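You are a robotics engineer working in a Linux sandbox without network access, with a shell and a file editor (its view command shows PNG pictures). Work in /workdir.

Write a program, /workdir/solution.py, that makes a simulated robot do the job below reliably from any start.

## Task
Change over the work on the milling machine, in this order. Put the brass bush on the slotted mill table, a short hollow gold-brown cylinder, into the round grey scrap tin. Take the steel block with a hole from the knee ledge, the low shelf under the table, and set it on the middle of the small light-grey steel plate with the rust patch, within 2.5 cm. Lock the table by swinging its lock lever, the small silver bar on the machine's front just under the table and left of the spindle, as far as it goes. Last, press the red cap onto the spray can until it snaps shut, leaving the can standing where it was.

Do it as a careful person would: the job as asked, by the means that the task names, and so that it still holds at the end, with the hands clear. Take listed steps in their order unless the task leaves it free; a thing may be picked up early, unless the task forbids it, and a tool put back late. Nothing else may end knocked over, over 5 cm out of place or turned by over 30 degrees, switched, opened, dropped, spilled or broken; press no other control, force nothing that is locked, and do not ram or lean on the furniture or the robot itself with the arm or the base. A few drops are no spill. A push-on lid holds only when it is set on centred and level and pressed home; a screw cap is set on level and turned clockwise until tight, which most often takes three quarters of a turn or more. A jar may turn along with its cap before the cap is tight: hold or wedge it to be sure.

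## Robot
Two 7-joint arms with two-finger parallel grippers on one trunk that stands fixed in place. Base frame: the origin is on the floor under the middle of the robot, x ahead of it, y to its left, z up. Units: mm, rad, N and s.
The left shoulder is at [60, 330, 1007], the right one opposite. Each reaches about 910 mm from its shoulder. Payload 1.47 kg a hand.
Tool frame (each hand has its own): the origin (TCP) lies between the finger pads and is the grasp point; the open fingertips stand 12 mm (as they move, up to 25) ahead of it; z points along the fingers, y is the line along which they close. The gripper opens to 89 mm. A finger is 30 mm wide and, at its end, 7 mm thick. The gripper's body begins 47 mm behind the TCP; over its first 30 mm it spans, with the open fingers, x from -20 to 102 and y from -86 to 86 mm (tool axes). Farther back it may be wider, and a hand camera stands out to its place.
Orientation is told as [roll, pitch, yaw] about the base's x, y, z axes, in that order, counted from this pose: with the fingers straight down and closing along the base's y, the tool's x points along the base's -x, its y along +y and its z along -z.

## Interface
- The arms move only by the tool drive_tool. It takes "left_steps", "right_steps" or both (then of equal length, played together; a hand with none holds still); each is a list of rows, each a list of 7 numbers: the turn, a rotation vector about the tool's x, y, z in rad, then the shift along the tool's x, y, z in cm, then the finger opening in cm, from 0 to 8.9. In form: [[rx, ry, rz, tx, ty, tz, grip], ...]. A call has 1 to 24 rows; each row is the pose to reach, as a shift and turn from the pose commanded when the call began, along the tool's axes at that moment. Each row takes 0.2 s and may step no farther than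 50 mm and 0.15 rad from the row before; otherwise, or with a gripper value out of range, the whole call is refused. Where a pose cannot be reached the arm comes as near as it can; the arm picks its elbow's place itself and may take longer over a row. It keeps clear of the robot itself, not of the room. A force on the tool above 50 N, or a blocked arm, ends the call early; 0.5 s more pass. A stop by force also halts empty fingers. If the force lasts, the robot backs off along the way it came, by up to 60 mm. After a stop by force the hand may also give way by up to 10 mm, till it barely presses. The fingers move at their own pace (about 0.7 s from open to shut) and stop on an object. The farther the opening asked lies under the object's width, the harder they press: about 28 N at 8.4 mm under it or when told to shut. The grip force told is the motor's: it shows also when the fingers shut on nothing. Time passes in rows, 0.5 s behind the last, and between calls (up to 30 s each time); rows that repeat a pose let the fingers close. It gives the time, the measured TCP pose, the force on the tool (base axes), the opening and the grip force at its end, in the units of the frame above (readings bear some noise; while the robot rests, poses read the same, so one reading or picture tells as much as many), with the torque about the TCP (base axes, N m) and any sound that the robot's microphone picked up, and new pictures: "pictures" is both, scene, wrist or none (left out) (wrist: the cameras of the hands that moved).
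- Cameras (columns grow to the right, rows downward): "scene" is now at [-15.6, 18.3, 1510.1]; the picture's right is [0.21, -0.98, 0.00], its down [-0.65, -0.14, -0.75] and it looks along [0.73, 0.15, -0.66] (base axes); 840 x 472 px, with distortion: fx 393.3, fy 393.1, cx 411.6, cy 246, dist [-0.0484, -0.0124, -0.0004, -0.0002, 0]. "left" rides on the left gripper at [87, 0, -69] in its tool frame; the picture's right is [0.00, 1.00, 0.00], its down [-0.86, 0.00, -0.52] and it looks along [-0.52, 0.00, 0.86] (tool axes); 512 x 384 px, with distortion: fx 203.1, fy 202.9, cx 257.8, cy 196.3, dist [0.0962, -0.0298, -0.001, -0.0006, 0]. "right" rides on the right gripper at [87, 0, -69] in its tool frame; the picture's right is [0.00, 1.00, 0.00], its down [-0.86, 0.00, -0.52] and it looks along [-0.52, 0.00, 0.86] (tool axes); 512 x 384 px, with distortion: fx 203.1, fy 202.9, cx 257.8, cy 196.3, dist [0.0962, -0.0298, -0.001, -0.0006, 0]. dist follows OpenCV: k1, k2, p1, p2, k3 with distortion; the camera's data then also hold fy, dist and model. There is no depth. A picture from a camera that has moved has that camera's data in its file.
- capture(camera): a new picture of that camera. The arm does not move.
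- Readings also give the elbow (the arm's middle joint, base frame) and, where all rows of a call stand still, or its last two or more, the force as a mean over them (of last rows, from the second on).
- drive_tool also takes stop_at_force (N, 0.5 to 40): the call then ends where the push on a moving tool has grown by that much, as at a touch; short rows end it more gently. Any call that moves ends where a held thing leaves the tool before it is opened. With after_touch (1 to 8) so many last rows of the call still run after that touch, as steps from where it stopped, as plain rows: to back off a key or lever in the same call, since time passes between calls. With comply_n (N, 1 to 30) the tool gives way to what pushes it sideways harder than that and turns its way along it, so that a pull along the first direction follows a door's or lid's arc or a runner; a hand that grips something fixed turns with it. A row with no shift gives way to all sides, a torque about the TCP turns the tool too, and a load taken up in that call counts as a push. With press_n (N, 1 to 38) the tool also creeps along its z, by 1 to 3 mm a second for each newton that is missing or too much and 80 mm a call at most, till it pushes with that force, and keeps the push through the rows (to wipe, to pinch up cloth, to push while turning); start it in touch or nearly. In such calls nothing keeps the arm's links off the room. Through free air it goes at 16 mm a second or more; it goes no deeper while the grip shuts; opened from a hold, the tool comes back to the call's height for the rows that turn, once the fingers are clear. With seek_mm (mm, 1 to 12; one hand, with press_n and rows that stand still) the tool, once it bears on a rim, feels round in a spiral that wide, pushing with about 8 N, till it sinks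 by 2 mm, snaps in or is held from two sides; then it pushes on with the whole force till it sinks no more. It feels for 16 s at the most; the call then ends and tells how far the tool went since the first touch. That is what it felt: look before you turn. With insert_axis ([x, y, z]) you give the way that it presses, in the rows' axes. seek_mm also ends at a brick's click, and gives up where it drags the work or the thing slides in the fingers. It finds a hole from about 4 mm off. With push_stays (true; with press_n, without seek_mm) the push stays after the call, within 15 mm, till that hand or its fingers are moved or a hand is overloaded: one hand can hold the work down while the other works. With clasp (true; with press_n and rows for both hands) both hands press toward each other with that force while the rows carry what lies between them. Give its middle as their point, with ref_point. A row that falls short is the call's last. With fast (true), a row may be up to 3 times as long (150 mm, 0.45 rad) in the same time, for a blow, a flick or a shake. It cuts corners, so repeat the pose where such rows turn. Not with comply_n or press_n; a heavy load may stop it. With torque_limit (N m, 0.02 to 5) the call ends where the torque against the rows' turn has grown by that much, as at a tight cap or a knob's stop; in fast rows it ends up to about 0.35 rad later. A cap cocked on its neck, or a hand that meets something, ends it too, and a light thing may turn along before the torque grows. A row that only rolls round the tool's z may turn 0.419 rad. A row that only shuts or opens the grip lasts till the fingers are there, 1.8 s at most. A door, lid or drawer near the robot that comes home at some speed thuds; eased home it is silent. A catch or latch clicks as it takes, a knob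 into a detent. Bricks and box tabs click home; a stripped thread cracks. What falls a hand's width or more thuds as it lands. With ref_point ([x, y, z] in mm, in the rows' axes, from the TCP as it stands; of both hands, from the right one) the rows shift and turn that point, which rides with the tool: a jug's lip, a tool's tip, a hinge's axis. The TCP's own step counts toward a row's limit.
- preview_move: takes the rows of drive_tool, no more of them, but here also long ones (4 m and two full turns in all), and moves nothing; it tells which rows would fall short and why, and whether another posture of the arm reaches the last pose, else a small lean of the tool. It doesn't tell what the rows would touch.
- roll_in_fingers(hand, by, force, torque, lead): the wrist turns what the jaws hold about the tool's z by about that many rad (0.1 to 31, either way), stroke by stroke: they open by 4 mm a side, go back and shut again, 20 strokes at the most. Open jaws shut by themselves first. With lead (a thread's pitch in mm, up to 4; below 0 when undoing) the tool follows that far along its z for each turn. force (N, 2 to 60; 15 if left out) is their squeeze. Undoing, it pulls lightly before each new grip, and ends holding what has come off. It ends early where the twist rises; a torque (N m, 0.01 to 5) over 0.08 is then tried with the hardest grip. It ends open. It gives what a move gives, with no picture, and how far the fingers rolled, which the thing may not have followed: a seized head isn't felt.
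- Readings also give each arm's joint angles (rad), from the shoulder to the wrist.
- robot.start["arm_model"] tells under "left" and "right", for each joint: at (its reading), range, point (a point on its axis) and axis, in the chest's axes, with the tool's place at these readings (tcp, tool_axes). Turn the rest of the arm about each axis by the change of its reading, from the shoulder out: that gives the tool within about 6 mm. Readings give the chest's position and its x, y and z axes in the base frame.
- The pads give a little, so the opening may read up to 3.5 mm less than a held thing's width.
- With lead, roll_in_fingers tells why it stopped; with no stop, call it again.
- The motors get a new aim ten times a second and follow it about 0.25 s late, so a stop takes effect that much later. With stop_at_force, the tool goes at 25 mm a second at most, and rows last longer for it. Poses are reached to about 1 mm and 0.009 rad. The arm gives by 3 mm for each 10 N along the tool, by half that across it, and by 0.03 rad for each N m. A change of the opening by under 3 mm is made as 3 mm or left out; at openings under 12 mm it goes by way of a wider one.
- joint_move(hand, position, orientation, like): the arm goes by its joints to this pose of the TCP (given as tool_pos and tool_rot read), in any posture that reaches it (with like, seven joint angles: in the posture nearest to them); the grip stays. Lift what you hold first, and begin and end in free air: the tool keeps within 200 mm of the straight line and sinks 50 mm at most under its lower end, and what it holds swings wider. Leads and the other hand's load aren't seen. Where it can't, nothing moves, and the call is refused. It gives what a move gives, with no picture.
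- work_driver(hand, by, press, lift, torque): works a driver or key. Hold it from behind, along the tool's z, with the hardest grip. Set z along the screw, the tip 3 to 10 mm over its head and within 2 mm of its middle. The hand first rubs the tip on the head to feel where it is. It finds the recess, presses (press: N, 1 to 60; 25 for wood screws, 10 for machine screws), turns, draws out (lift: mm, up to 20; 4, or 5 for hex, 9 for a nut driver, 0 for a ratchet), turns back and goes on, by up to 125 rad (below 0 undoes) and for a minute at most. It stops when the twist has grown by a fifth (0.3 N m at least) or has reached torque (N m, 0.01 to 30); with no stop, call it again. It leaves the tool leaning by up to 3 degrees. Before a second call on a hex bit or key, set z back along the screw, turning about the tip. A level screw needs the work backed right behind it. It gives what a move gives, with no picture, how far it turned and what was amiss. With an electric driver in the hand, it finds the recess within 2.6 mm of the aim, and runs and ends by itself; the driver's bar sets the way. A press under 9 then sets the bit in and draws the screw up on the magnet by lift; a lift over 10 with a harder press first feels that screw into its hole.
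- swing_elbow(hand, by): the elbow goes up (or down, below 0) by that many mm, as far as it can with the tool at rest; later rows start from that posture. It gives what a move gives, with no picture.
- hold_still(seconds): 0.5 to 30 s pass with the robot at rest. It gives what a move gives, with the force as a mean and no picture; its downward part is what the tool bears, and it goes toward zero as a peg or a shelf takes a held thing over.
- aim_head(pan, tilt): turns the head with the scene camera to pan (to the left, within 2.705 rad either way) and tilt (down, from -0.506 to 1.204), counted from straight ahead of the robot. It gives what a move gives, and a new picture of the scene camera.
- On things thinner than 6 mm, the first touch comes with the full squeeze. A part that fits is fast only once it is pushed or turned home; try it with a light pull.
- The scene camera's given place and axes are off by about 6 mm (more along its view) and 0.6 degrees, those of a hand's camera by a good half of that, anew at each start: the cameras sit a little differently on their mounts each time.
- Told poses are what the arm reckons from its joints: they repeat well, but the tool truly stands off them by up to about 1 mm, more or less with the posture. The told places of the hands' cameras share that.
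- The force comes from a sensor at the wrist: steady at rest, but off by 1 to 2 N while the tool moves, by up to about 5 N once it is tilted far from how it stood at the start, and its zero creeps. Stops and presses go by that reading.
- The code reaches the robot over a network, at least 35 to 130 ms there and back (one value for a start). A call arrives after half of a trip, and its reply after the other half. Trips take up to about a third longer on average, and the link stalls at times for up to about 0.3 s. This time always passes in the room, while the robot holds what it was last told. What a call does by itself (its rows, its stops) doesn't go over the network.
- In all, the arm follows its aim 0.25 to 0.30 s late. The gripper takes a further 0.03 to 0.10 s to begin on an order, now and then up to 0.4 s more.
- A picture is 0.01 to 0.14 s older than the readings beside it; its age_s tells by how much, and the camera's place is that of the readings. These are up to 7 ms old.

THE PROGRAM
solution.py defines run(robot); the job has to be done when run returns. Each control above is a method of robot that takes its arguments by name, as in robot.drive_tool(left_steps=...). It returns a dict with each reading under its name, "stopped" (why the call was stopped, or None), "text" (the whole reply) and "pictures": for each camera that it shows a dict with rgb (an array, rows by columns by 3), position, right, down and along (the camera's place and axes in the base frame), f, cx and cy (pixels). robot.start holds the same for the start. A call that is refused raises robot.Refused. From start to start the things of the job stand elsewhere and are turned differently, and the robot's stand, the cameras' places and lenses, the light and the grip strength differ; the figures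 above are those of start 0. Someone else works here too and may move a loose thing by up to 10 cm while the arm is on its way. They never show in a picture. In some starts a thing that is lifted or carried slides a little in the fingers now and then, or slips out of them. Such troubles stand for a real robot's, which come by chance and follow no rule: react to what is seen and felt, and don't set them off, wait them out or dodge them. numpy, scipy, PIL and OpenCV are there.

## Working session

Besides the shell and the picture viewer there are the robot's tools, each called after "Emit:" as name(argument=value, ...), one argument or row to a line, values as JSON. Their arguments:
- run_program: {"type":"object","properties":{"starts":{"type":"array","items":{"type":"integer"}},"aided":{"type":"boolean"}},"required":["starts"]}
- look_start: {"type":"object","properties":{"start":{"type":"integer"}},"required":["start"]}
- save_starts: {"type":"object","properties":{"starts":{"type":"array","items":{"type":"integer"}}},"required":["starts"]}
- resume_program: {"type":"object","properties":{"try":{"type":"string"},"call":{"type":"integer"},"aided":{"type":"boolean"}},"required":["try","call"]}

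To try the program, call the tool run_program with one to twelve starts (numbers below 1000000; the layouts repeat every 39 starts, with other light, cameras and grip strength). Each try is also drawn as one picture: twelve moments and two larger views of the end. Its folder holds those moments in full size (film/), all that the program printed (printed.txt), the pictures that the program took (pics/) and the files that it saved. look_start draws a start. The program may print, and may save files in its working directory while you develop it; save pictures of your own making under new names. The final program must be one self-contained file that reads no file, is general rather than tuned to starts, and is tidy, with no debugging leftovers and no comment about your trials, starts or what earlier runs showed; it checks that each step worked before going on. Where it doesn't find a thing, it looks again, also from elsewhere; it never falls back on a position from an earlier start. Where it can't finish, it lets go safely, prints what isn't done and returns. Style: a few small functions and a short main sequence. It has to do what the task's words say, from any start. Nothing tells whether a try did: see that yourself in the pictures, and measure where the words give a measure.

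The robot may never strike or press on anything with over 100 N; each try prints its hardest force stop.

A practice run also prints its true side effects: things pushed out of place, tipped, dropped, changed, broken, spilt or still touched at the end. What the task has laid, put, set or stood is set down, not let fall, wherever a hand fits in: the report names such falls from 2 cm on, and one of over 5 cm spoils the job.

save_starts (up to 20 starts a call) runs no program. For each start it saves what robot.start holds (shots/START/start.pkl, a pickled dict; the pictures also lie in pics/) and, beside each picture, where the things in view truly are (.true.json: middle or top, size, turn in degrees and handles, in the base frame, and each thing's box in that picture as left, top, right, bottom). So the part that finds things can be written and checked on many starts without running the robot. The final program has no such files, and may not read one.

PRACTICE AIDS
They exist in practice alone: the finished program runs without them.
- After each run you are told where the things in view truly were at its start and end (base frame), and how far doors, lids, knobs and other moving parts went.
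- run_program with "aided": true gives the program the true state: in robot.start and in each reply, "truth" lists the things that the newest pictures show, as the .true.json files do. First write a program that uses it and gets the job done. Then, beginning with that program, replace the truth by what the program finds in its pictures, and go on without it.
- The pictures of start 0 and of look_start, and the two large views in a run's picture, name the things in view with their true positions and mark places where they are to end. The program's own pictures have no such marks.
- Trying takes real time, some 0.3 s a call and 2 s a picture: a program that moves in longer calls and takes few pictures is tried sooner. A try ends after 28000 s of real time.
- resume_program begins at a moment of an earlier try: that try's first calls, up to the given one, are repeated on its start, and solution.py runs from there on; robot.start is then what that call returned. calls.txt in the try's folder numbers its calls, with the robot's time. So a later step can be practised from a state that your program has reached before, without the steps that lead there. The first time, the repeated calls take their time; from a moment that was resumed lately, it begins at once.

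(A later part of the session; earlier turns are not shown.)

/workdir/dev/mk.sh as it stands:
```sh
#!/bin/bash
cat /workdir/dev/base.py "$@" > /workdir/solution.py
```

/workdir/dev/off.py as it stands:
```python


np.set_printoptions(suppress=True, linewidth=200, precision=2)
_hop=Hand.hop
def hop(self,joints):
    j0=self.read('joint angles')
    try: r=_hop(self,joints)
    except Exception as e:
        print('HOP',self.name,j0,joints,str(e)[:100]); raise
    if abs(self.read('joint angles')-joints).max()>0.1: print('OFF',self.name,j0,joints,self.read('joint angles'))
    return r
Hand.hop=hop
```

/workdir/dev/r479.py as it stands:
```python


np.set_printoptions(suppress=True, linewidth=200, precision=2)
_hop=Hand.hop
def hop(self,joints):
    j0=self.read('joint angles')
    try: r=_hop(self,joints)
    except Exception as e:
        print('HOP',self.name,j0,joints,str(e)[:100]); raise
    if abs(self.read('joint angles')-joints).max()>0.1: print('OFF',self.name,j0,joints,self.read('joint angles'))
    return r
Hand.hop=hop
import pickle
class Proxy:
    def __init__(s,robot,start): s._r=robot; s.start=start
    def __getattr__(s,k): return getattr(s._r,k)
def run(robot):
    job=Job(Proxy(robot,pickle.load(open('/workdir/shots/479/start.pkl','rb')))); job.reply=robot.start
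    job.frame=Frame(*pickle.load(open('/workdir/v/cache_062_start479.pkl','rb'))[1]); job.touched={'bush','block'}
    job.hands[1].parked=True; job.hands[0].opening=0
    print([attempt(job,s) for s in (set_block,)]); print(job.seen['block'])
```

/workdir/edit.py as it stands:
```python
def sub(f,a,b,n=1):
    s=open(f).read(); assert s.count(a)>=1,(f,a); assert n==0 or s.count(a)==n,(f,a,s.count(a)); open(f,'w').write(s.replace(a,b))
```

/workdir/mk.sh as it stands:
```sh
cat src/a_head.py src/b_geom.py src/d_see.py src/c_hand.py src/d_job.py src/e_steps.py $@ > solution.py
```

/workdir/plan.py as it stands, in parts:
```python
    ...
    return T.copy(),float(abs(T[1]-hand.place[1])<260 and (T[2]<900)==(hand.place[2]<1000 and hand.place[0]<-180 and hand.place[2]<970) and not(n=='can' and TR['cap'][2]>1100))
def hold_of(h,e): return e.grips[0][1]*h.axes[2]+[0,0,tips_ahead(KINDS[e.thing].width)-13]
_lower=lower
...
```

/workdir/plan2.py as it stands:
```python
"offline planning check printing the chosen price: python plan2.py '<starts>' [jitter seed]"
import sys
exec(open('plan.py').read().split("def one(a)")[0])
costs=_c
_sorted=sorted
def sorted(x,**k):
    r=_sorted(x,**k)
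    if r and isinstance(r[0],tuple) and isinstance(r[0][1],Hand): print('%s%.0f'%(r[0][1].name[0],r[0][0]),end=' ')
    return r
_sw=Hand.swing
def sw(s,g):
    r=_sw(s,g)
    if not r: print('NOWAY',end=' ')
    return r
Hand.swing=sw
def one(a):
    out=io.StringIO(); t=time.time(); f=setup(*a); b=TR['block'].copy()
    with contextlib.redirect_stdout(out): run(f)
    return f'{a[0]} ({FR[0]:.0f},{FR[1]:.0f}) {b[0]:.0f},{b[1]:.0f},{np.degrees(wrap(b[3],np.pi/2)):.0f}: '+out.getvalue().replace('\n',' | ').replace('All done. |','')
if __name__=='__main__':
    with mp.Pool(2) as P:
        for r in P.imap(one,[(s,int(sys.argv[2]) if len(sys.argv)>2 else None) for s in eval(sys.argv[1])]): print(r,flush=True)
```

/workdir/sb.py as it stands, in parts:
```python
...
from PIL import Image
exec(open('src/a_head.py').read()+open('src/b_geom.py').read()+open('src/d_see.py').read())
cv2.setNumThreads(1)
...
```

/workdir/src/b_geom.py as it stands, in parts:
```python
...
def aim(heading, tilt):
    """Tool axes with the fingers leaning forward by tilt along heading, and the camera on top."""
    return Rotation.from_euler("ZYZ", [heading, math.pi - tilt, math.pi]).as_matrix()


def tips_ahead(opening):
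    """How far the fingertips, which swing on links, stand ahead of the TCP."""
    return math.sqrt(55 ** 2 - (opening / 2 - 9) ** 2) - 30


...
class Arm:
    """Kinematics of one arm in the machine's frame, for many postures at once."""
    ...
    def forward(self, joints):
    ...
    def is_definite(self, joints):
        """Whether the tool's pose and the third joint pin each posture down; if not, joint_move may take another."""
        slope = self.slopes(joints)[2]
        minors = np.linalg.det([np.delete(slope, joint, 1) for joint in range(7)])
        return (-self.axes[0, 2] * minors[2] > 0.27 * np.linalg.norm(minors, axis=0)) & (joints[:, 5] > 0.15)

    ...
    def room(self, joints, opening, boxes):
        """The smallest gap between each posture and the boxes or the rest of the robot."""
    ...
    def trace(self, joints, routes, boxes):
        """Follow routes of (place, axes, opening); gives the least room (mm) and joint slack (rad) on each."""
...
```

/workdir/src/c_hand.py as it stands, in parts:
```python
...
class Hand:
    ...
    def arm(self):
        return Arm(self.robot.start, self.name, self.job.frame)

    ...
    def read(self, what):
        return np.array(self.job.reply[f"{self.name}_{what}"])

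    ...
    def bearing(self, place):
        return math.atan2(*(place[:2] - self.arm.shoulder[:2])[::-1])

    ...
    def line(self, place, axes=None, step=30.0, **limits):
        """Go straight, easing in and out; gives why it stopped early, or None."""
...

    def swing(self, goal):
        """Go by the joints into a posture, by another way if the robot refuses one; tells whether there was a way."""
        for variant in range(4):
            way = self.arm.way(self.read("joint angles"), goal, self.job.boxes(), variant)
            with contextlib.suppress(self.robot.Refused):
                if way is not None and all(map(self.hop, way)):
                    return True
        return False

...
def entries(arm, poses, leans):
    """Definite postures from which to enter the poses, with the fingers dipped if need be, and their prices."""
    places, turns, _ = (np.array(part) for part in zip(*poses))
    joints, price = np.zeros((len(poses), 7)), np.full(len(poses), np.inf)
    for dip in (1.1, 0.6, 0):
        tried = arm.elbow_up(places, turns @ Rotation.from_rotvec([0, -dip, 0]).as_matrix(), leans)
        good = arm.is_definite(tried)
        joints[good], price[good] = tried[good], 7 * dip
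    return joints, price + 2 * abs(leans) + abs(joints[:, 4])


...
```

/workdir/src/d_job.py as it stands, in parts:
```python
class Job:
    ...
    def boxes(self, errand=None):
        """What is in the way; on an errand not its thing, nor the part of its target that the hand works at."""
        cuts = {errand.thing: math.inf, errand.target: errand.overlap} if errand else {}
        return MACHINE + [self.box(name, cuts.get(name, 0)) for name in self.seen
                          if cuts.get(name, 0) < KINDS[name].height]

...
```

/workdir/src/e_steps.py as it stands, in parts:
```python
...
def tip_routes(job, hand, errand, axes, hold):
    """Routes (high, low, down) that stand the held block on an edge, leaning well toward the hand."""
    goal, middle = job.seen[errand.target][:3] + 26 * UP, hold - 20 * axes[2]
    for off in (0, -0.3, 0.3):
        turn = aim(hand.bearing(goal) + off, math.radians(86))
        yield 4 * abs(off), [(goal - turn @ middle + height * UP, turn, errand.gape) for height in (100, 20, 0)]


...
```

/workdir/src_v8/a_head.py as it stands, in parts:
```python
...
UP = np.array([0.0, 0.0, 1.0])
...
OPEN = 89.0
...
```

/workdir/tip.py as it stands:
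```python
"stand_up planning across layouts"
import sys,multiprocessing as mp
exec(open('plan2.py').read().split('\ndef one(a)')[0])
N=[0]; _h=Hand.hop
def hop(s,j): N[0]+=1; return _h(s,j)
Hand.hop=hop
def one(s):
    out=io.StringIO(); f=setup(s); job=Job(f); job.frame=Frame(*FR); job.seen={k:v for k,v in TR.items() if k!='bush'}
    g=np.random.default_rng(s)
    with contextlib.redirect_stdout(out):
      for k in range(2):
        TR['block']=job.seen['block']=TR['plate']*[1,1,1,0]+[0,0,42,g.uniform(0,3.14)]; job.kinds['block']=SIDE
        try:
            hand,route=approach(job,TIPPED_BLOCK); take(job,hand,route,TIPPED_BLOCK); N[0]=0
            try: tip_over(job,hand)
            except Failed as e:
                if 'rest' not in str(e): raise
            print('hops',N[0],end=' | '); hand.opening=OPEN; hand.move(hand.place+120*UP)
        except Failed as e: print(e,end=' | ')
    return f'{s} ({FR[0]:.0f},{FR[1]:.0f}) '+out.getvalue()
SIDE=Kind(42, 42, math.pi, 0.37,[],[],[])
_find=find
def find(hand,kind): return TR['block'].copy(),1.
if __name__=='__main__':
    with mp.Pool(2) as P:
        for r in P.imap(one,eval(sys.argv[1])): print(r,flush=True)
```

```bash
cd /workdir && export OMP_NUM_THREADS=1 && cat > tip2.py <<'E'
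import sys
exec(open('tip.py').read().split("if __name__")[0])
np.set_printoptions(suppress=True,precision=2,linewidth=200)
_b=best_from_here
def best_from_here(hand,options,boxes):
    try: return _b(hand,options,boxes)
    except Failed:
        j=hand.read('joint angles'); r,s=hand.arm.trace(np.tile(j,(len(options),1)),[x for _,x in options],boxes)
        print('\n BFH',len(options),j,hand.place,r[:6],s[:6]); raise
_w=Arm.way
def way(s,a,b,boxes,v=0):
    r=_w(s,a,b,boxes,v)
    if r is None and v==0: print('\n WAY',a,b,s.forward(np.array([a,b]))[0].round().tolist(),s.room(np.linspace(a,b,11),OPEN,boxes).round())
    return r
Arm.way=way
for s in(16,20,34,32,31): print(one(s))
E
python tip2.py
```

```text
16 (725,30) l11 hops 0 | l12 
 BFH 3 [-1.02  0.61  1.47  1.79 -0.81  0.95  0.45] [ -64.24  197.94 1025.75] [18.88 18.88 18.88] [-1. -1. -1.]
no free way on from here | 
20 (534,-491) r10 
 BFH 3 [-0.44  0.13  0.52  1.84 -0.07  0.88  0.01] [ -61.64  211.05 1026.15] [-14.81  16.12  -8.31] [-1. -1. -1.]
no free way on from here | r18 hops 0 | 
34 (775,30) l9 hops 0 | l8 
 BFH 3 [ 0.26  0.44 -0.05  1.39  0.1   1.01 -0.23] [ -63.3   143.37 1026.15] [17.1  16.38  8.26] [-1. -1. -1.]
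no free way on from here | 
32 (675,30) l8 hops 0 | l11 
 WAY [-1.44 -1.27  1.29  2.61 -0.36 -0.77  1.47] [ 0.96 -0.54 -0.7   2.21 -0.17  1.26 -0.98] [[-81.0, 213.0, 1086.0], [-240.0, 225.0, 1051.0]] [ 21. -27. -20.  32.  53.  58.  36.  31.  91. 104.  96.]
NOWAY 
 WAY [-1.44 -1.27  1.29  2.61 -0.36 -0.77  1.47] [ 0.28 -0.43 -0.15  2.24  0.12  1.21 -1.04] [[-81.0, 213.0, 1086.0], [-240.0, 225.0, 1051.0]] [ 21. -14. -22.   0.   8.   9.  30.  74. 111. 100. 100.]
NOWAY 
 WAY [-1.44 -1.27  1.29  2.61 -0.36 -0.77  1.47] [ 0.92 -0.56 -0.65  2.24 -0.18  1.22 -0.77] [[-81.0, 213.0, 1086.0], [-240.0, 225.0, 1051.0]] [ 21. -26. -21.  29.  57.  58.  38.  32.  87. 109. 100.]
NOWAY neither hand has a free way there | 
31 (775,80) l6 hops 0 | l8 
 WAY [-1.13  1.02  1.53  2.26  0.01 -0.64 -1.04] [ 0.19 -0.24  0.1   2.19 -0.23  0.84  0.63] [[-79.0, 154.0, 1086.0], [-240.0, 141.0, 1051.0]] [ 66.  12.  -5. -17. -27. -23. -23.  -5.  18.  66. 117.]
NOWAY hops 0 | 
```

```bash
cd /workdir && export OMP_NUM_THREADS=1 && python - <<'E'
from edit import sub
E='src/e_steps.py'; H='src/c_hand.py'; G='src/b_geom.py'
sub(E,'''    for off in (0, -0.3, 0.3):
        turn = aim(hand.bearing(goal) + off, math.radians(86))''','''    for off in np.arange(-3, 4) * 0.25:
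        turn = aim(hand.bearing(goal) + off, math.radians(86))''')
sub(G,'''def tips_ahead(''','''def dipped(axes, angle):
    """Tool axes with the fingers leaning less by that angle."""
    return axes @ Rotation.from_rotvec([0, -angle, 0]).as_matrix()


def tips_ahead(''')
sub(H,'''turns @ Rotation.from_rotvec([0, -dip, 0]).as_matrix(), leans)''','''dipped(turns, dip), leans)''')
sub(H,'''    def swing(self, goal):
        """Go by the joints into a posture, by another way if the robot refuses one; tells whether there was a way."""
''','''    def unbend(self):
        """Raise the hand and dip its fingers, where there is room, till the arm's posture is definite."""
        for _ in range(2):
            joints, pose = self.read("joint angles")[None], (self.place + 30 * UP, dipped(self.axes, 0.55), OPEN)
            if self.arm.is_definite(joints)[0] or self.arm.trace(joints, [[pose]], self.job.boxes())[0][0] < 10:
                return
            self.line(*pose[:2])

    def swing(self, goal):
        """Go by the joints into a posture, by another way if the robot refuses one; tells whether there was a way."""
        self.unbend()
''')
E
sed -i 's/^def hold_of(h,e): return e.grips\[0\]\[1\]/def hold_of(h,e): return (14 if e is BLOCK and abs(h.axes[2,2])>.85 else e.grips[0][1])/' plan.py
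time python tip.py 'list(range(0,39,2))+[7,23,31]'
```

```text
0 (725,30) l10 hops 0 | l9 hops 0 | 
2 (725,30) l9 hops 0 | l9 hops 0 | 
4 (775,30) l3 hops 0 | l16 hops 0 | 
6 (775,30) l13 hops 0 | l10 hops 0 | 
8 (725,30) l32 hops 0 | l11 hops 0 | 
10 (725,30) l5 hops 0 | l7 hops 0 | 
12 (725,30) l9 hops 0 | l4 hops 0 | 
14 (725,30) l10 hops 0 | l10 hops 0 | 
16 (725,30) l13 hops 0 | l14 hops 0 | 
18 (675,80) l11 hops 0 | l7 hops 0 | 
20 (534,-491) r5 hops 0 | r8 hops 0 | 
22 (625,30) l11 hops 0 | l9 hops 0 | 
24 (725,80) r9 hops 0 | l12 hops 0 | 
26 (725,80) l11 hops 0 | l8 hops 0 | 
28 (725,80) l7 hops 0 | l6 hops 0 | 
30 (725,80) l8 hops 0 | l10 hops 0 | 
32 (675,30) l8 hops 0 | l10 hops 0 | 
34 (775,30) l7 hops 0 | l8 hops 0 | 
36 (725,30) l8 hops 0 | l10 hops 0 | 
38 (675,30) l12 hops 0 | l9 hops 0 | 
7 (569,-527) r11 no free way on from here | r10 hops 0 | 
23 (825,30) l10 hops 0 | l11 hops 0 | 
31 (775,80) l6 hops 0 | l7 hops 0 | 
real	1m41.699s
user	3m13.304s
sys	0m5.512s
```

```bash
cd /workdir && sh mk.sh dev/r479.py
```

```text
(no output)
```

Emit:
resume_program(
  try="062_start479",
  call=57,
)

```text
start 479: the program ran to its end; ended at 353 s after 114 calls; force stops 0; side effects: none; picture: runs/072_start479/film.png
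truly, at the start (base frame, mm): blind bush middle [665.0, 303.0, 978.0], turned -90.0 degrees; scrap tin middle [645.0, 451.0, 970.0], turned -90.0 degrees; half-chamfered steel block middle [492.0, 215.0, 746.0], turned -76.0 degrees; steel plate middle [665.0, 303.0, 948.0], turned -90.0 degrees; table lock lever middle [570.0, 215.0, 815.0], turned to 0.0 degrees (shut 0.0, open 70.0); penetrating oil can middle [777.0, -120.0, 1021.0], turned -150.0 degrees; lid middle [605.0, -80.0, 963.0], turned -90.0 degrees; quill lock lever middle [693.0, -48.0, 1332.0], turned to 0.0 degrees (shut 0.0, open 80.0); spindle middle [725.0, 80.0, 1168.0], turned to 0.0 degrees (shut 0.0, open 360.0); quill middle [725.0, 80.0, 1292.0], slid to -0.0 (shut 0.0, open 60.0)
truly, at the end (base frame, mm): blind bush middle [645.0, 452.0, 974.0], turned -76.0 degrees; scrap tin middle [643.0, 451.0, 970.0], turned -90.0 degrees; half-chamfered steel block middle [658.0, 302.0, 974.0], turned -105.0 degrees; steel plate middle [665.0, 303.0, 948.0], turned -90.0 degrees; table lock lever middle [570.0, 215.0, 815.0], turned to 0.0 degrees (shut 0.0, open 70.0); penetrating oil can middle [777.0, -120.0, 1021.0], turned -150.0 degrees; green tray middle [50.0, -870.0, 914.0], turned -89.0 degrees; red tray middle [330.0, -870.0, 914.0], turned -91.0 degrees; spindle middle [725.0, 80.0, 1168.0], turned to 0.0 degrees (shut 0.0, open 360.0); quill middle [725.0, 80.0, 1292.0], slid to -0.0 (shut 0.0, open 60.0); plug gauge middle [-126.0, -799.0, 908.0], turned -75.0 degrees; mill table middle [699.0, 104.0, 911.0], slid to 0.0 (shut -60.0, open 60.0); left table handwheel middle [658.0, 636.0, 873.0], turned to 0.0 degrees (shut 0.0, open 360.0)
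truly, parts that move: table lock lever turns from 0 (shut) to 70 (open) degrees: 0 at the start, 0 to 0 on the way, 0 at the end; quill lock lever turns from 0 (shut) to 80 (open) degrees: 0 at the start, 0 to 0 on the way, 0 at the end; spindle turns from 0 (shut) to 360 (open) degrees: 0 at the start, 0 to 0 on the way, 0 at the end; quill slides from 0 (shut) to 60 (open) mm: -0 at the start, -0 to -0 on the way, -0 at the end; mill table slides from -60 (shut) to 60 (open) mm: 0 at the start, 0 to 0 on the way, 0 at the end; saddle slides from -20 (shut) to 40 (open) mm: 0 at the start, 0 to 0 on the way, 0 at the end; orange air gun trigger turns from 0 (shut) to 14 (open) degrees: -0 at the start, -0 to -0 on the way, -0 at the end; left table handwheel turns from 0 (shut) to 360 (open) degrees: 0 at the start, 0 to 0 on the way, 0 at the end
[True]
[-65.6  219.65 992.     1.29]
```

```bash
cd /workdir && sh mk.sh dev/off.py
```

```text
(no output)
```

Emit:
run_program(
  starts=[787,800,802,799,792,785,783,818,803,839],
)

```text
start 787: the program ran to its end; ended at 318 s after 178 calls; force stops 0; side effects: none; picture: runs/073_start787/film.png
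truly, at the start (base frame, mm): blind bush middle [608.0, -311.0, 978.0], turned -135.0 degrees; scrap tin middle [733.0, -246.0, 970.0], turned -157.0 degrees; half-chamfered steel block middle [498.0, -260.0, 746.0], turned 143.0 degrees; steel plate middle [608.0, -311.0, 948.0], turned -135.0 degrees; table lock lever middle [555.0, -322.0, 815.0], turned to 0.0 degrees (shut 0.0, open 70.0); penetrating oil can middle [367.0, -755.0, 1021.0], turned 83.0 degrees; quill middle [569.0, -527.0, 1292.0], slid to -0.0 (shut 0.0, open 60.0); spindle middle [569.0, -527.0, 1168.0], turned to 0.0 degrees (shut 0.0, open 360.0); lid middle [371.0, -555.0, 963.0], turned -135.0 degrees
truly, at the end (base frame, mm): blind bush middle [730.0, -242.0, 974.0], turned -125.0 degrees; scrap tin middle [731.0, -243.0, 970.0], turned -157.0 degrees; half-chamfered steel block middle [609.0, -312.0, 974.0], turned 130.0 degrees; steel plate middle [608.0, -311.0, 948.0], turned -135.0 degrees; table lock lever middle [560.0, -317.0, 806.0], turned to 70.0 degrees (shut 0.0, open 70.0); penetrating oil can middle [367.0, -755.0, 1021.0], turned 83.0 degrees; raw steel block middle [-295.0, -893.0, 922.0], turned -134.0 degrees; raw steel block middle [-357.0, -831.0, 922.0], turned -143.0 degrees; flat file middle [287.0, -818.0, 947.0], turned -139.0 degrees; right table handwheel middle [172.0, -858.0, 858.0], turned to 0.0 degrees (shut 0.0, open 360.0)
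truly, parts that move: table lock lever turns from 0 (shut) to 70 (open) degrees: 0 at the start, 0 to 70 on the way, 70 at the end; quill slides from 0 (shut) to 60 (open) mm: -0 at the start, -0 to -0 on the way, -0 at the end; spindle turns from 0 (shut) to 360 (open) degrees: 0 at the start, 0 to 0 on the way, 0 at the end; mill table slides from -60 (shut) to 60 (open) mm: 0 at the start, 0 to 0 on the way, 0 at the end; saddle lock lever turns from 0 (shut) to 70 (open) degrees: 0 at the start, 0 to 0 on the way, 0 at the end; orange air gun trigger turns from 0 (shut) to 14 (open) degrees: -0 at the start, -0 to -0 on the way, -0 at the end; left table handwheel turns from 0 (shut) to 360 (open) degrees: 0 at the start, 0 to 0 on the way, 0 at the end; saddle slides from -20 (shut) to 40 (open) mm: 0 at the start, 0 to 0 on the way, 0 at the end
OFF right [ 0.19  0.26  0.19  1.46 -0.49  1.27  0.84] [ 0.21  0.01  0.43  1.79 -0.99  1.32  1.68] [ 0.4   0.    0.24  1.79 -0.99  1.31  1.67]
OFF right [ 0.4   0.01  0.24  1.78 -0.99  1.32  1.68] [ 0.21  0.01  0.43  1.79 -0.99  1.32  1.68] [ 0.4   0.01  0.24  1.78 -0.99  1.33  1.68]
OFF left [-0.44 -0.35 -0.02  1.9  -0.01  1.65  0.01] [ 0.3   0.04 -0.04  1.72 -0.25  1.06  0.36] [ 0.17  0.04  0.09  1.72 -0.26  1.06  0.37]
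OFF left [ 0.94  0.28 -0.62  1.59  0.37  0.97 -0.07] [ 0.25 -0.03 -0.33  1.74  0.19  1.31 -0.04] [ 0.39 -0.03 -0.46  1.74  0.19  1.31 -0.03]
All done.

start 800: the program ran to its end; ended at 316 s after 182 calls; force stops 0; side effects: none; picture: runs/073_start800/film.png
truly, at the start (base frame, mm): blind bush middle [643.0, -298.0, 978.0], turned -135.0 degrees; scrap tin middle [825.0, -264.0, 970.0], turned -48.0 degrees; half-chamfered steel block middle [465.0, -231.0, 746.0], turned -121.0 degrees; steel plate middle [643.0, -298.0, 948.0], turned -135.0 degrees; table lock lever middle [520.0, -286.0, 815.0], turned to 0.0 degrees (shut 0.0, open 70.0); penetrating oil can middle [298.0, -620.0, 1021.0], turned -94.0 degrees; quill lock lever middle [421.0, -560.0, 1332.0], turned to 0.0 degrees (shut 0.0, open 80.0); quill middle [534.0, -491.0, 1292.0], slid to -0.0 (shut 0.0, open 60.0); spindle middle [534.0, -491.0, 1168.0], turned to 0.0 degrees (shut 0.0, open 360.0); lid middle [336.0, -520.0, 963.0], turned -135.0 degrees; mill table middle [533.0, -456.0, 911.0], slid to 0.0 (shut -60.0, open 60.0)
truly, at the end (base frame, mm): blind bush middle [824.0, -267.0, 974.0], turned -130.0 degrees; scrap tin middle [823.0, -265.0, 970.0], turned -48.0 degrees; half-chamfered steel block middle [641.0, -296.0, 974.0], turned -87.0 degrees; steel plate middle [643.0, -298.0, 948.0], turned -135.0 degrees; table lock lever middle [525.0, -282.0, 806.0], turned to 70.0 degrees (shut 0.0, open 70.0); penetrating oil can middle [299.0, -621.0, 1021.0], turned -92.0 degrees; flat file middle [252.0, -783.0, 947.0], turned -139.0 degrees; lid middle [299.0, -621.0, 1093.0], turned -84.0 degrees; right table handwheel middle [137.0,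 -823.0, 858.0], turned to 0.0 degrees (shut 0.0, open 360.0)
truly, parts that move: table lock lever turns from 0 (shut) to 70 (open) degrees: 0 at the start, 0 to 70 on the way, 70 at the end; quill lock lever turns from 0 (shut) to 80 (open) degrees: 0 at the start, 0 to 0 on the way, 0 at the end; quill slides from 0 (shut) to 60 (open) mm: -0 at the start, -0 to -0 on the way, -0 at the end; spindle turns from 0 (shut) to 360 (open) degrees: 0 at the start, 0 to 0 on the way, 0 at the end; mill table slides from -60 (shut) to 60 (open) mm: 0 at the start, 0 to 0 on the way, 0 at the end; saddle lock lever turns from 0 (shut) to 70 (open) degrees: 0 at the start, 0 to 0 on the way, 0 at the end; orange air gun trigger turns from 0 (shut) to 14 (open) degrees: -0 at the start, -0 to -0 on the way, -0 at the end; saddle slides from -20 (shut) to 40 (open) mm: 0 at the start, 0 to 0 on the way, 0 at the end
OFF right [ 0.58 -0.15 -0.53  2.25 -0.22  0.24  0.16] [ 0.44 -0.07 -0.03  2.01 -0.6   0.83  0.95] [ 0.6  -0.07 -0.19  2.01 -0.61  0.84  0.95]
OFF right [ 0.6  -0.07 -0.19  2.01 -0.61  0.84  0.95] [ 0.3   0.02  0.46  1.77 -0.98  1.43  1.73] [ 0.74  0.01  0.01  1.77 -0.97  1.42  1.73]
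OFF right [ 0.57 -0.19  0.46  1.97 -0.86  1.35  1.69] [ 0.3   0.02  0.46  1.77 -0.98  1.43  1.73] [ 0.41  0.02  0.35  1.77 -0.98  1.43  1.73]
All done.

start 802: the program ran to its end; ended at 291 s after 169 calls; force stops 0; side effects: none; picture: runs/073_start802/film.png
truly, at the start (base frame, mm): blind bush middle [565.0, 238.0, 978.0], turned -90.0 degrees; scrap tin middle [609.0, 368.0, 970.0], turned -171.0 degrees; half-chamfered steel block middle [441.0, 173.0, 747.0], turned 152.0 degrees; steel plate middle [565.0, 238.0, 948.0], turned -90.0 degrees; table lock lever middle [470.0, 165.0, 815.0], turned to 0.0 degrees (shut 0.0, open 70.0); penetrating oil can middle [691.0, -286.0, 1021.0], turned 93.0 degrees; mains switch middle [458.0, -25.0, 1422.0], turned to 90.0 degrees (shut 0.0, open 90.0); quill lock lever middle [593.0, -98.0, 1332.0], turned to 0.0 degrees (shut 0.0, open 80.0); lid middle [505.0, -130.0, 963.0], turned -90.0 degrees; speed dial middle [458.0, -25.0, 1475.0], turned to 0.0 degrees (shut -50.0, open 50.0); spindle middle [625.0, 30.0, 1168.0], turned to 0.0 degrees (shut 0.0, open 360.0); quill middle [625.0, 30.0, 1292.0], slid to -0.0 (shut 0.0, open 60.0); flat file middle [631.0, -376.0, 947.0], turned -94.0 degrees; mill table middle [599.0, 54.0, 911.0], slid to 0.0 (shut -60.0, open 60.0); saddle lock lever middle [463.0, -172.0, 805.0], turned to 0.0 degrees (shut 0.0, open 70.0)
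truly, at the end (base frame, mm): blind bush middle [609.0, 364.0, 974.0], turned -74.0 degrees; scrap tin middle [608.0, 366.0, 970.0], turned -170.0 degrees; half-chamfered steel block middle [565.0, 237.0, 974.0], turned 108.0 degrees; steel plate middle [565.0, 238.0, 948.0], turned -90.0 degrees; table lock lever middle [470.0, 172.0, 806.0], turned to 70.0 degrees (shut 0.0, open 70.0); penetrating oil can middle [692.0, -286.0, 1021.0], turned 92.0 degrees; red tray middle [230.0, -920.0, 914.0], turned -91.0 degrees; green tray middle [-50.0, -920.0, 914.0], turned -89.0 degrees
truly, parts that move: table lock lever turns from 0 (shut) to 70 (open) degrees: 0 at the start, 0 to 70 on the way, 70 at the end; mains switch turns from 0 (shut) to 90 (open) degrees: 90 at the start, 90 to 90 on the way, 90 at the end; quill lock lever turns from 0 (shut) to 80 (open) degrees: 0 at the start, 0 to 0 on the way, 0 at the end; speed dial turns from -50 (shut) to 50 (open) degrees: 0 at the start, 0 to 0 on the way, 0 at the end; spindle turns from 0 (shut) to 360 (open) degrees: 0 at the start, 0 to 0 on the way, 0 at the end; quill slides from 0 (shut) to 60 (open) mm: -0 at the start, -0 to -0 on the way, -0 at the end; mill table slides from -60 (shut) to 60 (open) mm: 0 at the start, 0 to 0 on the way, 0 at the end; saddle lock lever turns from 0 (shut) to 70 (open) degrees: 0 at the start, 0 to 0 on the way, 0 at the end
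OFF right [ 0.7  -0.37  0.41  2.16 -0.85  1.35  1.06] [ 0.45  0.01  0.78  2.17 -1.71  0.9   2.13] [ 0.65  0.01  0.58  2.17 -1.71  0.9   2.13]
All done.

start 799: the program ran to its end; ended at 300 s after 167 calls; force stops 0; side effects: none; picture: runs/073_start799/film.png
truly, at the start (base frame, mm): blind bush middle [615.0, 305.0, 978.0], turned -90.0 degrees; scrap tin middle [595.0, 453.0, 970.0], turned -90.0 degrees; half-chamfered steel block middle [486.0, 224.0, 747.0], turned -123.0 degrees; steel plate middle [615.0, 305.0, 948.0], turned -90.0 degrees; table lock lever middle [520.0, 215.0, 815.0], turned to 0.0 degrees (shut 0.0, open 70.0); penetrating oil can middle [637.0, -260.0, 1021.0], turned 0.0 degrees; mains switch middle [508.0, 25.0, 1422.0], turned to 90.0 degrees (shut 0.0, open 90.0); lid middle [555.0, -80.0, 963.0], turned -90.0 degrees; quill lock lever middle [643.0, -48.0, 1332.0], turned to 0.0 degrees (shut 0.0, open 80.0); spindle middle [675.0, 80.0, 1168.0], turned to 0.0 degrees (shut 0.0, open 360.0); quill middle [675.0, 80.0, 1292.0], slid to -0.0 (shut 0.0, open 60.0)
truly, at the end (base frame, mm): blind bush middle [597.0, 455.0, 974.0], turned -75.0 degrees; scrap tin middle [595.0, 454.0, 970.0], turned -90.0 degrees; half-chamfered steel block middle [616.0, 304.0, 974.0], turned -131.0 degrees; steel plate middle [615.0, 305.0, 948.0], turned -90.0 degrees; table lock lever middle [520.0, 222.0, 806.0], turned to 70.0 degrees (shut 0.0, open 70.0); penetrating oil can middle [636.0, -261.0, 1021.0], turned 0.0 degrees; raw steel block middle [235.0, -790.0, 922.0], turned -98.0 degrees; red tray middle [280.0, -870.0, 914.0], turned -91.0 degrees; green tray middle [0.0, -870.0, 914.0], turned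 -89.0 degrees; plug gauge middle [-176.0, -799.0, 908.0], turned -75.0 degrees
truly, parts that move: table lock lever turns from 0 (shut) to 70 (open) degrees: 0 at the start, 0 to 70 on the way, 70 at the end; mains switch turns from 0 (shut) to 90 (open) degrees: 90 at the start, 90 to 90 on the way, 90 at the end; quill lock lever turns from 0 (shut) to 80 (open) degrees: 0 at the start, 0 to 0 on the way, 0 at the end; spindle turns from 0 (shut) to 360 (open) degrees: 0 at the start, 0 to 0 on the way, 0 at the end; quill slides from 0 (shut) to 60 (open) mm: -0 at the start, -0 to -0 on the way, -0 at the end; saddle lock lever turns from 0 (shut) to 70 (open) degrees: 0 at the start, 0 to 0 on the way, 0 at the end; mill table slides from -60 (shut) to 60 (open) mm: 0 at the start, 0 to 0 on the way, 0 at the end; right table handwheel turns from 0 (shut) to 360 (open) degrees: 0 at the start, 0 to 0 on the way, 0 at the end
All done.

start 792: the program ran to its end; ended at 263 s after 154 calls; force stops 0; side effects: none; picture: runs/073_start792/film.png
truly, at the start (base frame, mm): blind bush middle [665.0, 254.0, 978.0], turned -90.0 degrees; scrap tin middle [645.0, 403.0, 970.0], turned -90.0 degrees; half-chamfered steel block middle [532.0, 170.0, 747.0], turned 63.0 degrees; steel plate middle [665.0, 254.0, 948.0], turned -90.0 degrees; table lock lever middle [570.0, 165.0, 815.0], turned to 0.0 degrees (shut 0.0, open 70.0); penetrating oil can middle [708.0, -255.0, 1021.0], turned 174.0 degrees; mains switch middle [558.0, -25.0, 1422.0], turned to 90.0 degrees (shut 0.0, open 90.0); quill lock lever middle [693.0, -98.0, 1332.0], turned to 0.0 degrees (shut 0.0, open 80.0); quill middle [725.0, 30.0, 1292.0], slid to -0.0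 (shut 0.0, open 60.0); lid middle [605.0, -130.0, 963.0], turned -90.0 degrees; spindle middle [725.0, 30.0, 1168.0], turned to 0.0 degrees (shut 0.0, open 360.0)
truly, at the end (base frame, mm): blind bush middle [643.0, 405.0, 974.0], turned -74.0 degrees; scrap tin middle [642.0, 404.0, 970.0], turned -90.0 degrees; half-chamfered steel block middle [668.0, 253.0, 974.0], turned 83.0 degrees; steel plate middle [665.0, 254.0, 948.0], turned -90.0 degrees; table lock lever middle [570.0, 172.0, 806.0], turned to 70.0 degrees (shut 0.0, open 70.0); penetrating oil can middle [706.0, -256.0, 1021.0], turned 174.0 degrees; green tray middle [50.0, -920.0, 914.0], turned -89.0 degrees
truly, parts that move: table lock lever turns from 0 (shut) to 70 (open) degrees: 0 at the start, 0 to 70 on the way, 70 at the end; mains switch turns from 0 (shut) to 90 (open) degrees: 90 at the start, 90 to 90 on the way, 90 at the end; quill lock lever turns from 0 (shut) to 80 (open) degrees: 0 at the start, 0 to 0 on the way, 0 at the end; quill slides from 0 (shut) to 60 (open) mm: -0 at the start, -0 to -0 on the way, -0 at the end; spindle turns from 0 (shut) to 360 (open) degrees: 0 at the start, 0 to 0 on the way, 0 at the end; saddle lock lever turns from 0 (shut) to 70 (open) degrees: 0 at the start, 0 to 0 on the way, 0 at the end; mill table slides from -60 (shut) to 60 (open) mm: 0 at the start, 0 to 0 on the way, 0 at the end; right table handwheel turns from 0 (shut) to 360 (open) degrees: 0 at the start, 0 to 0 on the way, 0 at the end
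All done.

start 785: the program ran to its end; ended at 339 s after 189 calls; force stops 1, the hardest at 50 N; side effects: spindle was changed; picture: runs/073_start785/film.png
truly, at the start (base frame, mm): blind bush middle [715.0, 176.0, 978.0], turned -90.0 degrees; scrap tin middle [759.0, 377.0, 970.0], turned 163.0 degrees; half-chamfered steel block middle [586.0, 174.0, 747.0], turned -38.0 degrees; steel plate middle [715.0, 176.0, 948.0], turned -90.0 degrees; table lock lever middle [620.0, 165.0, 815.0], turned to 0.0 degrees (shut 0.0, open 70.0); penetrating oil can middle [665.0, -257.0, 1021.0], turned -63.0 degrees; quill lock lever middle [743.0, -98.0, 1332.0], turned to 0.0 degrees (shut 0.0, open 80.0); spindle middle [775.0, 30.0, 1168.0], turned to 0.0 degrees (shut 0.0, open 360.0)
truly, at the end (base frame, mm): blind bush middle [760.0, 379.0, 974.0], turned -75.0 degrees; scrap tin middle [759.0, 378.0, 970.0], turned 163.0 degrees; half-chamfered steel block middle [714.0, 175.0, 974.0], turned -13.0 degrees; steel plate middle [715.0, 176.0, 948.0], turned -90.0 degrees; table lock lever middle [620.0, 172.0, 806.0], turned to 70.0 degrees (shut 0.0, open 70.0); penetrating oil can middle [665.0, -257.0, 1021.0], turned -63.0 degrees; green tray middle [100.0, -920.0, 914.0], turned -89.0 degrees; plug gauge middle [-76.0, -849.0, 908.0], turned -75.0 degrees
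truly, parts that move: table lock lever turns from 0 (shut) to 70 (open) degrees: 0 at the start, 0 to 70 on the way, 70 at the end; quill lock lever turns from 0 (shut) to 80 (open) degrees: 0 at the start, 0 to 0 on the way, 0 at the end; spindle turns from 0 (shut) to 360 (open) degrees: 0 at the start, 0 to 20.4 on the way, 20.4 at the end; quill slides from 0 (shut) to 60 (open) mm: -0 at the start, -0 to -0 on the way, -0 at the end; saddle lock lever turns from 0 (shut) to 70 (open) degrees: 0 at the start, 0 to 0 on the way, 0 at the end; mill table slides from -60 (shut) to 60 (open) mm: 0 at the start, 0 to 0 on the way, 0 at the end; right table handwheel turns from 0 (shut) to 360 (open) degrees: 0 at the start, 0 to 0 on the way, 0 at the end; left table handwheel turns from 0 (shut) to 360 (open) degrees: 0 at the start, 0 to 0 on the way, 0 at the end
HOP left [ 3.05 -0.98 -1.64  0.67  1.73 -1.32 -2.74] [ 0.16 -0.99 -0.21  2.43  0.06  1.82 -0.01] the left arm was stopped (stopped (left hand): the force on the tool passed its limit at 50 N (the r
OFF left [-0.01 -0.17  0.37  2.48 -0.81  0.24  1.11] [ 0.21  0.05  0.4   2.35 -1.26  0.42  1.72] [ 0.03  0.06  0.58  2.35 -1.27  0.43  1.72]
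set_block: the block is off the middle of the plate
All done.

start 783: the program ran to its end; ended at 293 s after 165 calls; force stops 0; side effects: none; picture: runs/073_start783/film.png
truly, at the start (base frame, mm): blind bush middle [615.0, 296.0, 978.0], turned -90.0 degrees; scrap tin middle [595.0, 444.0, 970.0], turned -90.0 degrees; half-chamfered steel block middle [476.0, 221.0, 746.0], turned 58.0 degrees; steel plate middle [615.0, 296.0, 948.0], turned -90.0 degrees; table lock lever middle [520.0, 215.0, 815.0], turned to 0.0 degrees (shut 0.0, open 70.0); penetrating oil can middle [661.0, -236.0, 1021.0], turned -113.0 degrees; mains switch middle [508.0, 25.0, 1422.0], turned to 90.0 degrees (shut 0.0, open 90.0); quill lock lever middle [643.0, -48.0, 1332.0], turned to 0.0 degrees (shut 0.0, open 80.0); lid middle [555.0, -80.0, 963.0], turned -90.0 degrees; spindle middle [675.0, 80.0, 1168.0], turned to 0.0 degrees (shut 0.0, open 360.0); quill middle [675.0, 80.0, 1292.0], slid to -0.0 (shut 0.0, open 60.0); saddle lock lever middle [513.0, -122.0, 805.0], turned to 0.0 degrees (shut 0.0, open 70.0); flat file middle [681.0, -326.0, 947.0], turned -94.0 degrees; mill table middle [649.0, 104.0, 911.0], slid to 0.0 (shut -60.0, open 60.0)
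truly, at the end (base frame, mm): blind bush middle [596.0, 447.0, 974.0], turned -74.0 degrees; scrap tin middle [594.0, 445.0, 970.0], turned -90.0 degrees; half-chamfered steel block middle [615.0, 297.0, 974.0], turned 49.0 degrees; steel plate middle [615.0, 296.0, 948.0], turned -90.0 degrees; table lock lever middle [520.0, 222.0, 806.0], turned to 70.0 degrees (shut 0.0, open 70.0); penetrating oil can middle [661.0, -236.0, 1021.0], turned -113.0 degrees; raw steel block middle [235.0, -790.0, 922.0], turned -98.0 degrees; red tray middle [280.0, -870.0, 914.0], turned -91.0 degrees; green tray middle [0.0, -870.0, 914.0], turned -89.0 degrees; plug gauge middle [-176.0, -799.0, 908.0], turned -75.0 degrees
truly, parts that move: table lock lever turns from 0 (shut) to 70 (open) degrees: 0 at the start, 0 to 70 on the way, 70 at the end; mains switch turns from 0 (shut) to 90 (open) degrees: 90 at the start, 90 to 90 on the way, 90 at the end; quill lock lever turns from 0 (shut) to 80 (open) degrees: 0 at the start, 0 to 0 on the way, 0 at the end; spindle turns from 0 (shut) to 360 (open) degrees: 0 at the start, 0 to 0 on the way, 0 at the end; quill slides from 0 (shut) to 60 (open) mm: -0 at the start, -0 to -0 on the way, -0 at the end; saddle lock lever turns from 0 (shut) to 70 (open) degrees: 0 at the start, 0 to 0 on the way, 0 at the end; mill table slides from -60 (shut) to 60 (open) mm: 0 at the start, 0 to 0 on the way, 0 at the end; right table handwheel turns from 0 (shut) to 360 (open) degrees: 0 at the start, 0 to 0 on the way, 0 at the end
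All done.

start 818: the program ran to its end; ended at 257 s after 154 calls; force stops 0; side effects: none; picture: runs/073_start818/film.png
truly, at the start (base frame, mm): blind bush middle [615.0, 251.0, 978.0], turned -90.0 degrees; scrap tin middle [663.0, 373.0, 970.0], turned -15.0 degrees; half-chamfered steel block middle [442.0, 165.0, 746.0], turned -76.0 degrees; steel plate middle [615.0, 251.0, 948.0], turned -90.0 degrees; table lock lever middle [520.0, 165.0, 815.0], turned to 0.0 degrees (shut 0.0, open 70.0); penetrating oil can middle [664.0, -153.0, 1021.0], turned -154.0 degrees; lid middle [555.0, -130.0, 963.0], turned -90.0 degrees; spindle middle [675.0, 30.0, 1168.0], turned to 0.0 degrees (shut 0.0, open 360.0); quill middle [675.0, 30.0, 1292.0], slid to -0.0 (shut 0.0, open 60.0); mill table middle [649.0, 54.0, 911.0], slid to 0.0 (shut -60.0, open 60.0); saddle lock lever middle [513.0, -172.0, 805.0], turned to 0.0 degrees (shut 0.0, open 70.0); flat file middle [681.0, -376.0, 947.0], turned -94.0 degrees
truly, at the end (base frame, mm): blind bush middle [664.0, 374.0, 974.0], turned -77.0 degrees; scrap tin middle [663.0, 373.0, 970.0], turned -16.0 degrees; half-chamfered steel block middle [615.0, 251.0, 974.0], turned -98.0 degrees; steel plate middle [615.0, 251.0, 948.0], turned -90.0 degrees; table lock lever middle [520.0, 172.0, 806.0], turned to 70.0 degrees (shut 0.0, open 70.0); penetrating oil can middle [664.0, -154.0, 1021.0], turned -153.0 degrees; red tray middle [280.0, -920.0, 914.0], turned -91.0 degrees; green tray middle [0.0, -920.0, 914.0], turned -89.0 degrees
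truly, parts that move: table lock lever turns from 0 (shut) to 70 (open) degrees: 0 at the start, 0 to 70 on the way, 70 at the end; spindle turns from 0 (shut) to 360 (open) degrees: 0 at the start, 0 to 0 on the way, 0 at the end; quill slides from 0 (shut) to 60 (open) mm: -0 at the start, -0 to -0 on the way, -0 at the end; mill table slides from -60 (shut) to 60 (open) mm: 0 at the start, 0 to 0 on the way, 0 at the end; saddle lock lever turns from 0 (shut) to 70 (open) degrees: 0 at the start, 0 to 0 on the way, 0 at the end; left table handwheel turns from 0 (shut) to 360 (open) degrees: 0 at the start, 0 to 0 on the way, 0 at the end; right table handwheel turns from 0 (shut) to 360 (open) degrees: 0 at the start, 0 to 0 on the way, 0 at the end; saddle slides from -20 (shut) to 40 (open) mm: 0 at the start, 0 to 0 on the way, 0 at the end
All done.

start 803: the program ran to its end; ended at 270 s after 155 calls; force stops 0; side effects: none; picture: runs/073_start803/film.png
truly, at the start (base frame, mm): blind bush middle [765.0, 227.0, 978.0], turned -90.0 degrees; scrap tin middle [745.0, 376.0, 970.0], turned -90.0 degrees; half-chamfered steel block middle [579.0, 167.0, 746.0], turned -174.0 degrees; steel plate middle [765.0, 227.0, 948.0], turned -90.0 degrees; table lock lever middle [670.0, 165.0, 815.0], turned to 0.0 degrees (shut 0.0, open 70.0); penetrating oil can middle [725.0, -228.0, 1021.0], turned -68.0 degrees; mains switch middle [658.0, -25.0, 1422.0], turned to 90.0 degrees (shut 0.0, open 90.0); speed dial middle [658.0, -25.0, 1475.0], turned to 0.0 degrees (shut -50.0, open 50.0); lid middle [705.0, -130.0, 963.0], turned -90.0 degrees; quill lock lever middle [793.0, -98.0, 1332.0], turned to 0.0 degrees (shut 0.0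, open 80.0); stop button middle [661.0, -55.0, 1540.0], slid to -0.0 (shut 0.0, open 5.0); start button middle [661.0, 5.0, 1540.0], slid to -0.0 (shut 0.0, open 5.0)
truly, at the end (base frame, mm): blind bush middle [741.0, 377.0, 974.0], turned -77.0 degrees; scrap tin middle [743.0, 376.0, 970.0], turned -90.0 degrees; half-chamfered steel block middle [767.0, 227.0, 974.0], turned 171.0 degrees; steel plate middle [765.0, 227.0, 948.0], turned -90.0 degrees; table lock lever middle [670.0, 172.0, 806.0], turned to 70.0 degrees (shut 0.0, open 70.0); penetrating oil can middle [725.0, -228.0, 1021.0], turned -68.0 degrees; green tray middle [150.0, -920.0, 914.0], turned -89.0 degrees; plug gauge middle [-26.0, -849.0, 908.0], turned -75.0 degrees
truly, parts that move: table lock lever turns from 0 (shut) to 70 (open) degrees: 0 at the start, 0 to 70 on the way, 70 at the end; mains switch turns from 0 (shut) to 90 (open) degrees: 90 at the start, 90 to 90 on the way, 90 at the end; speed dial turns from -50 (shut) to 50 (open) degrees: 0 at the start, 0 to 0 on the way, 0 at the end; quill lock lever turns from 0 (shut) to 80 (open) degrees: 0 at the start, 0 to 0 on the way, 0 at the end; stop button slides from 0 (shut) to 5 (open) mm: -0 at the start, -0 to -0 on the way, -0 at the end; start button slides from 0 (shut) to 5 (open) mm: -0 at the start, -0 to -0 on the way, -0 at the end; spindle turns from 0 (shut) to 360 (open) degrees: 0 at the start, 0 to 0 on the way, 0 at the end; quill slides from 0 (shut) to 60 (open) mm: -0 at the start, -0 to -0 on the way, -0 at the end
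All done.

start 839: the program ran to its end; ended at 329 s after 182 calls; force stops 0; side effects: none; picture: runs/073_start839/film.png
truly, at the start (base frame, mm): blind bush middle [643.0, -298.0, 978.0], turned -135.0 degrees; scrap tin middle [825.0, -264.0, 970.0], turned -48.0 degrees; half-chamfered steel block middle [465.0, -231.0, 746.0], turned -121.0 degrees; steel plate middle [643.0, -298.0, 948.0], turned -135.0 degrees; table lock lever middle [520.0, -286.0, 815.0], turned to 0.0 degrees (shut 0.0, open 70.0); penetrating oil can middle [298.0, -620.0, 1021.0], turned -94.0 degrees; quill middle [534.0, -491.0, 1292.0], slid to -0.0 (shut 0.0, open 60.0); spindle middle [534.0, -491.0, 1168.0], turned to 0.0 degrees (shut 0.0, open 360.0); lid middle [336.0, -520.0, 963.0], turned -135.0 degrees; mill table middle [533.0, -456.0, 911.0], slid to 0.0 (shut -60.0, open 60.0)
truly, at the end (base frame, mm): blind bush middle [826.0, -264.0, 974.0], turned -133.0 degrees; scrap tin middle [824.0, -262.0, 970.0], turned -48.0 degrees; half-chamfered steel block middle [642.0, -299.0, 974.0], turned -87.0 degrees; steel plate middle [643.0, -298.0, 948.0], turned -135.0 degrees; table lock lever middle [525.0, -282.0, 806.0], turned to 70.0 degrees (shut 0.0, open 70.0); penetrating oil can middle [297.0, -620.0, 1021.0], turned -94.0 degrees; flat file middle [252.0, -783.0, 947.0], turned -139.0 degrees; lid middle [297.0, -620.0, 1093.0], turned -104.0 degrees; right table handwheel middle [137.0, -823.0, 858.0], turned to 0.0 degrees (shut 0.0, open 360.0)
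truly, parts that move: table lock lever turns from 0 (shut) to 70 (open) degrees: 0 at the start, 0 to 70 on the way, 70 at the end; quill slides from 0 (shut) to 60 (open) mm: -0 at the start, -0 to -0 on the way, -0 at the end; spindle turns from 0 (shut) to 360 (open) degrees: 0 at the start, 0 to 0 on the way, 0 at the end; mill table slides from -60 (shut) to 60 (open) mm: 0 at the start, 0 to 0 on the way, 0 at the end; saddle lock lever turns from 0 (shut) to 70 (open) degrees: 0 at the start, 0 to 0 on the way, 0 at the end; orange air gun trigger turns from 0 (shut) to 14 (open) degrees: -0 at the start, -0 to -0 on the way, -0 at the end; saddle slides from -20 (shut) to 40 (open) mm: 0 at the start, 0 to 0 on the way, 0 at the end; right table handwheel turns from 0 (shut) to 360 (open) degrees: 0 at the start, 0 to 0 on the way, 0 at the end
OFF right [ 0.59 -0.15 -0.54  2.25 -0.21  0.23  0.14] [ 0.44 -0.06 -0.04  2.01 -0.6   0.83  0.94] [ 0.6  -0.07 -0.2   2.01 -0.61  0.83  0.94]
OFF right [ 0.6  -0.07 -0.2   2.01 -0.61  0.83  0.94] [ 0.3   0.02  0.46  1.76 -0.99  1.42  1.73] [ 0.74  0.02  0.01  1.77 -0.98  1.41  1.73]
OFF right [ 0.56 -0.18  0.46  1.96 -0.87  1.35  1.69] [ 0.3   0.02  0.46  1.76 -0.99  1.42  1.73] [ 0.41  0.02  0.34  1.76 -0.98  1.42  1.72]
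All done.
```

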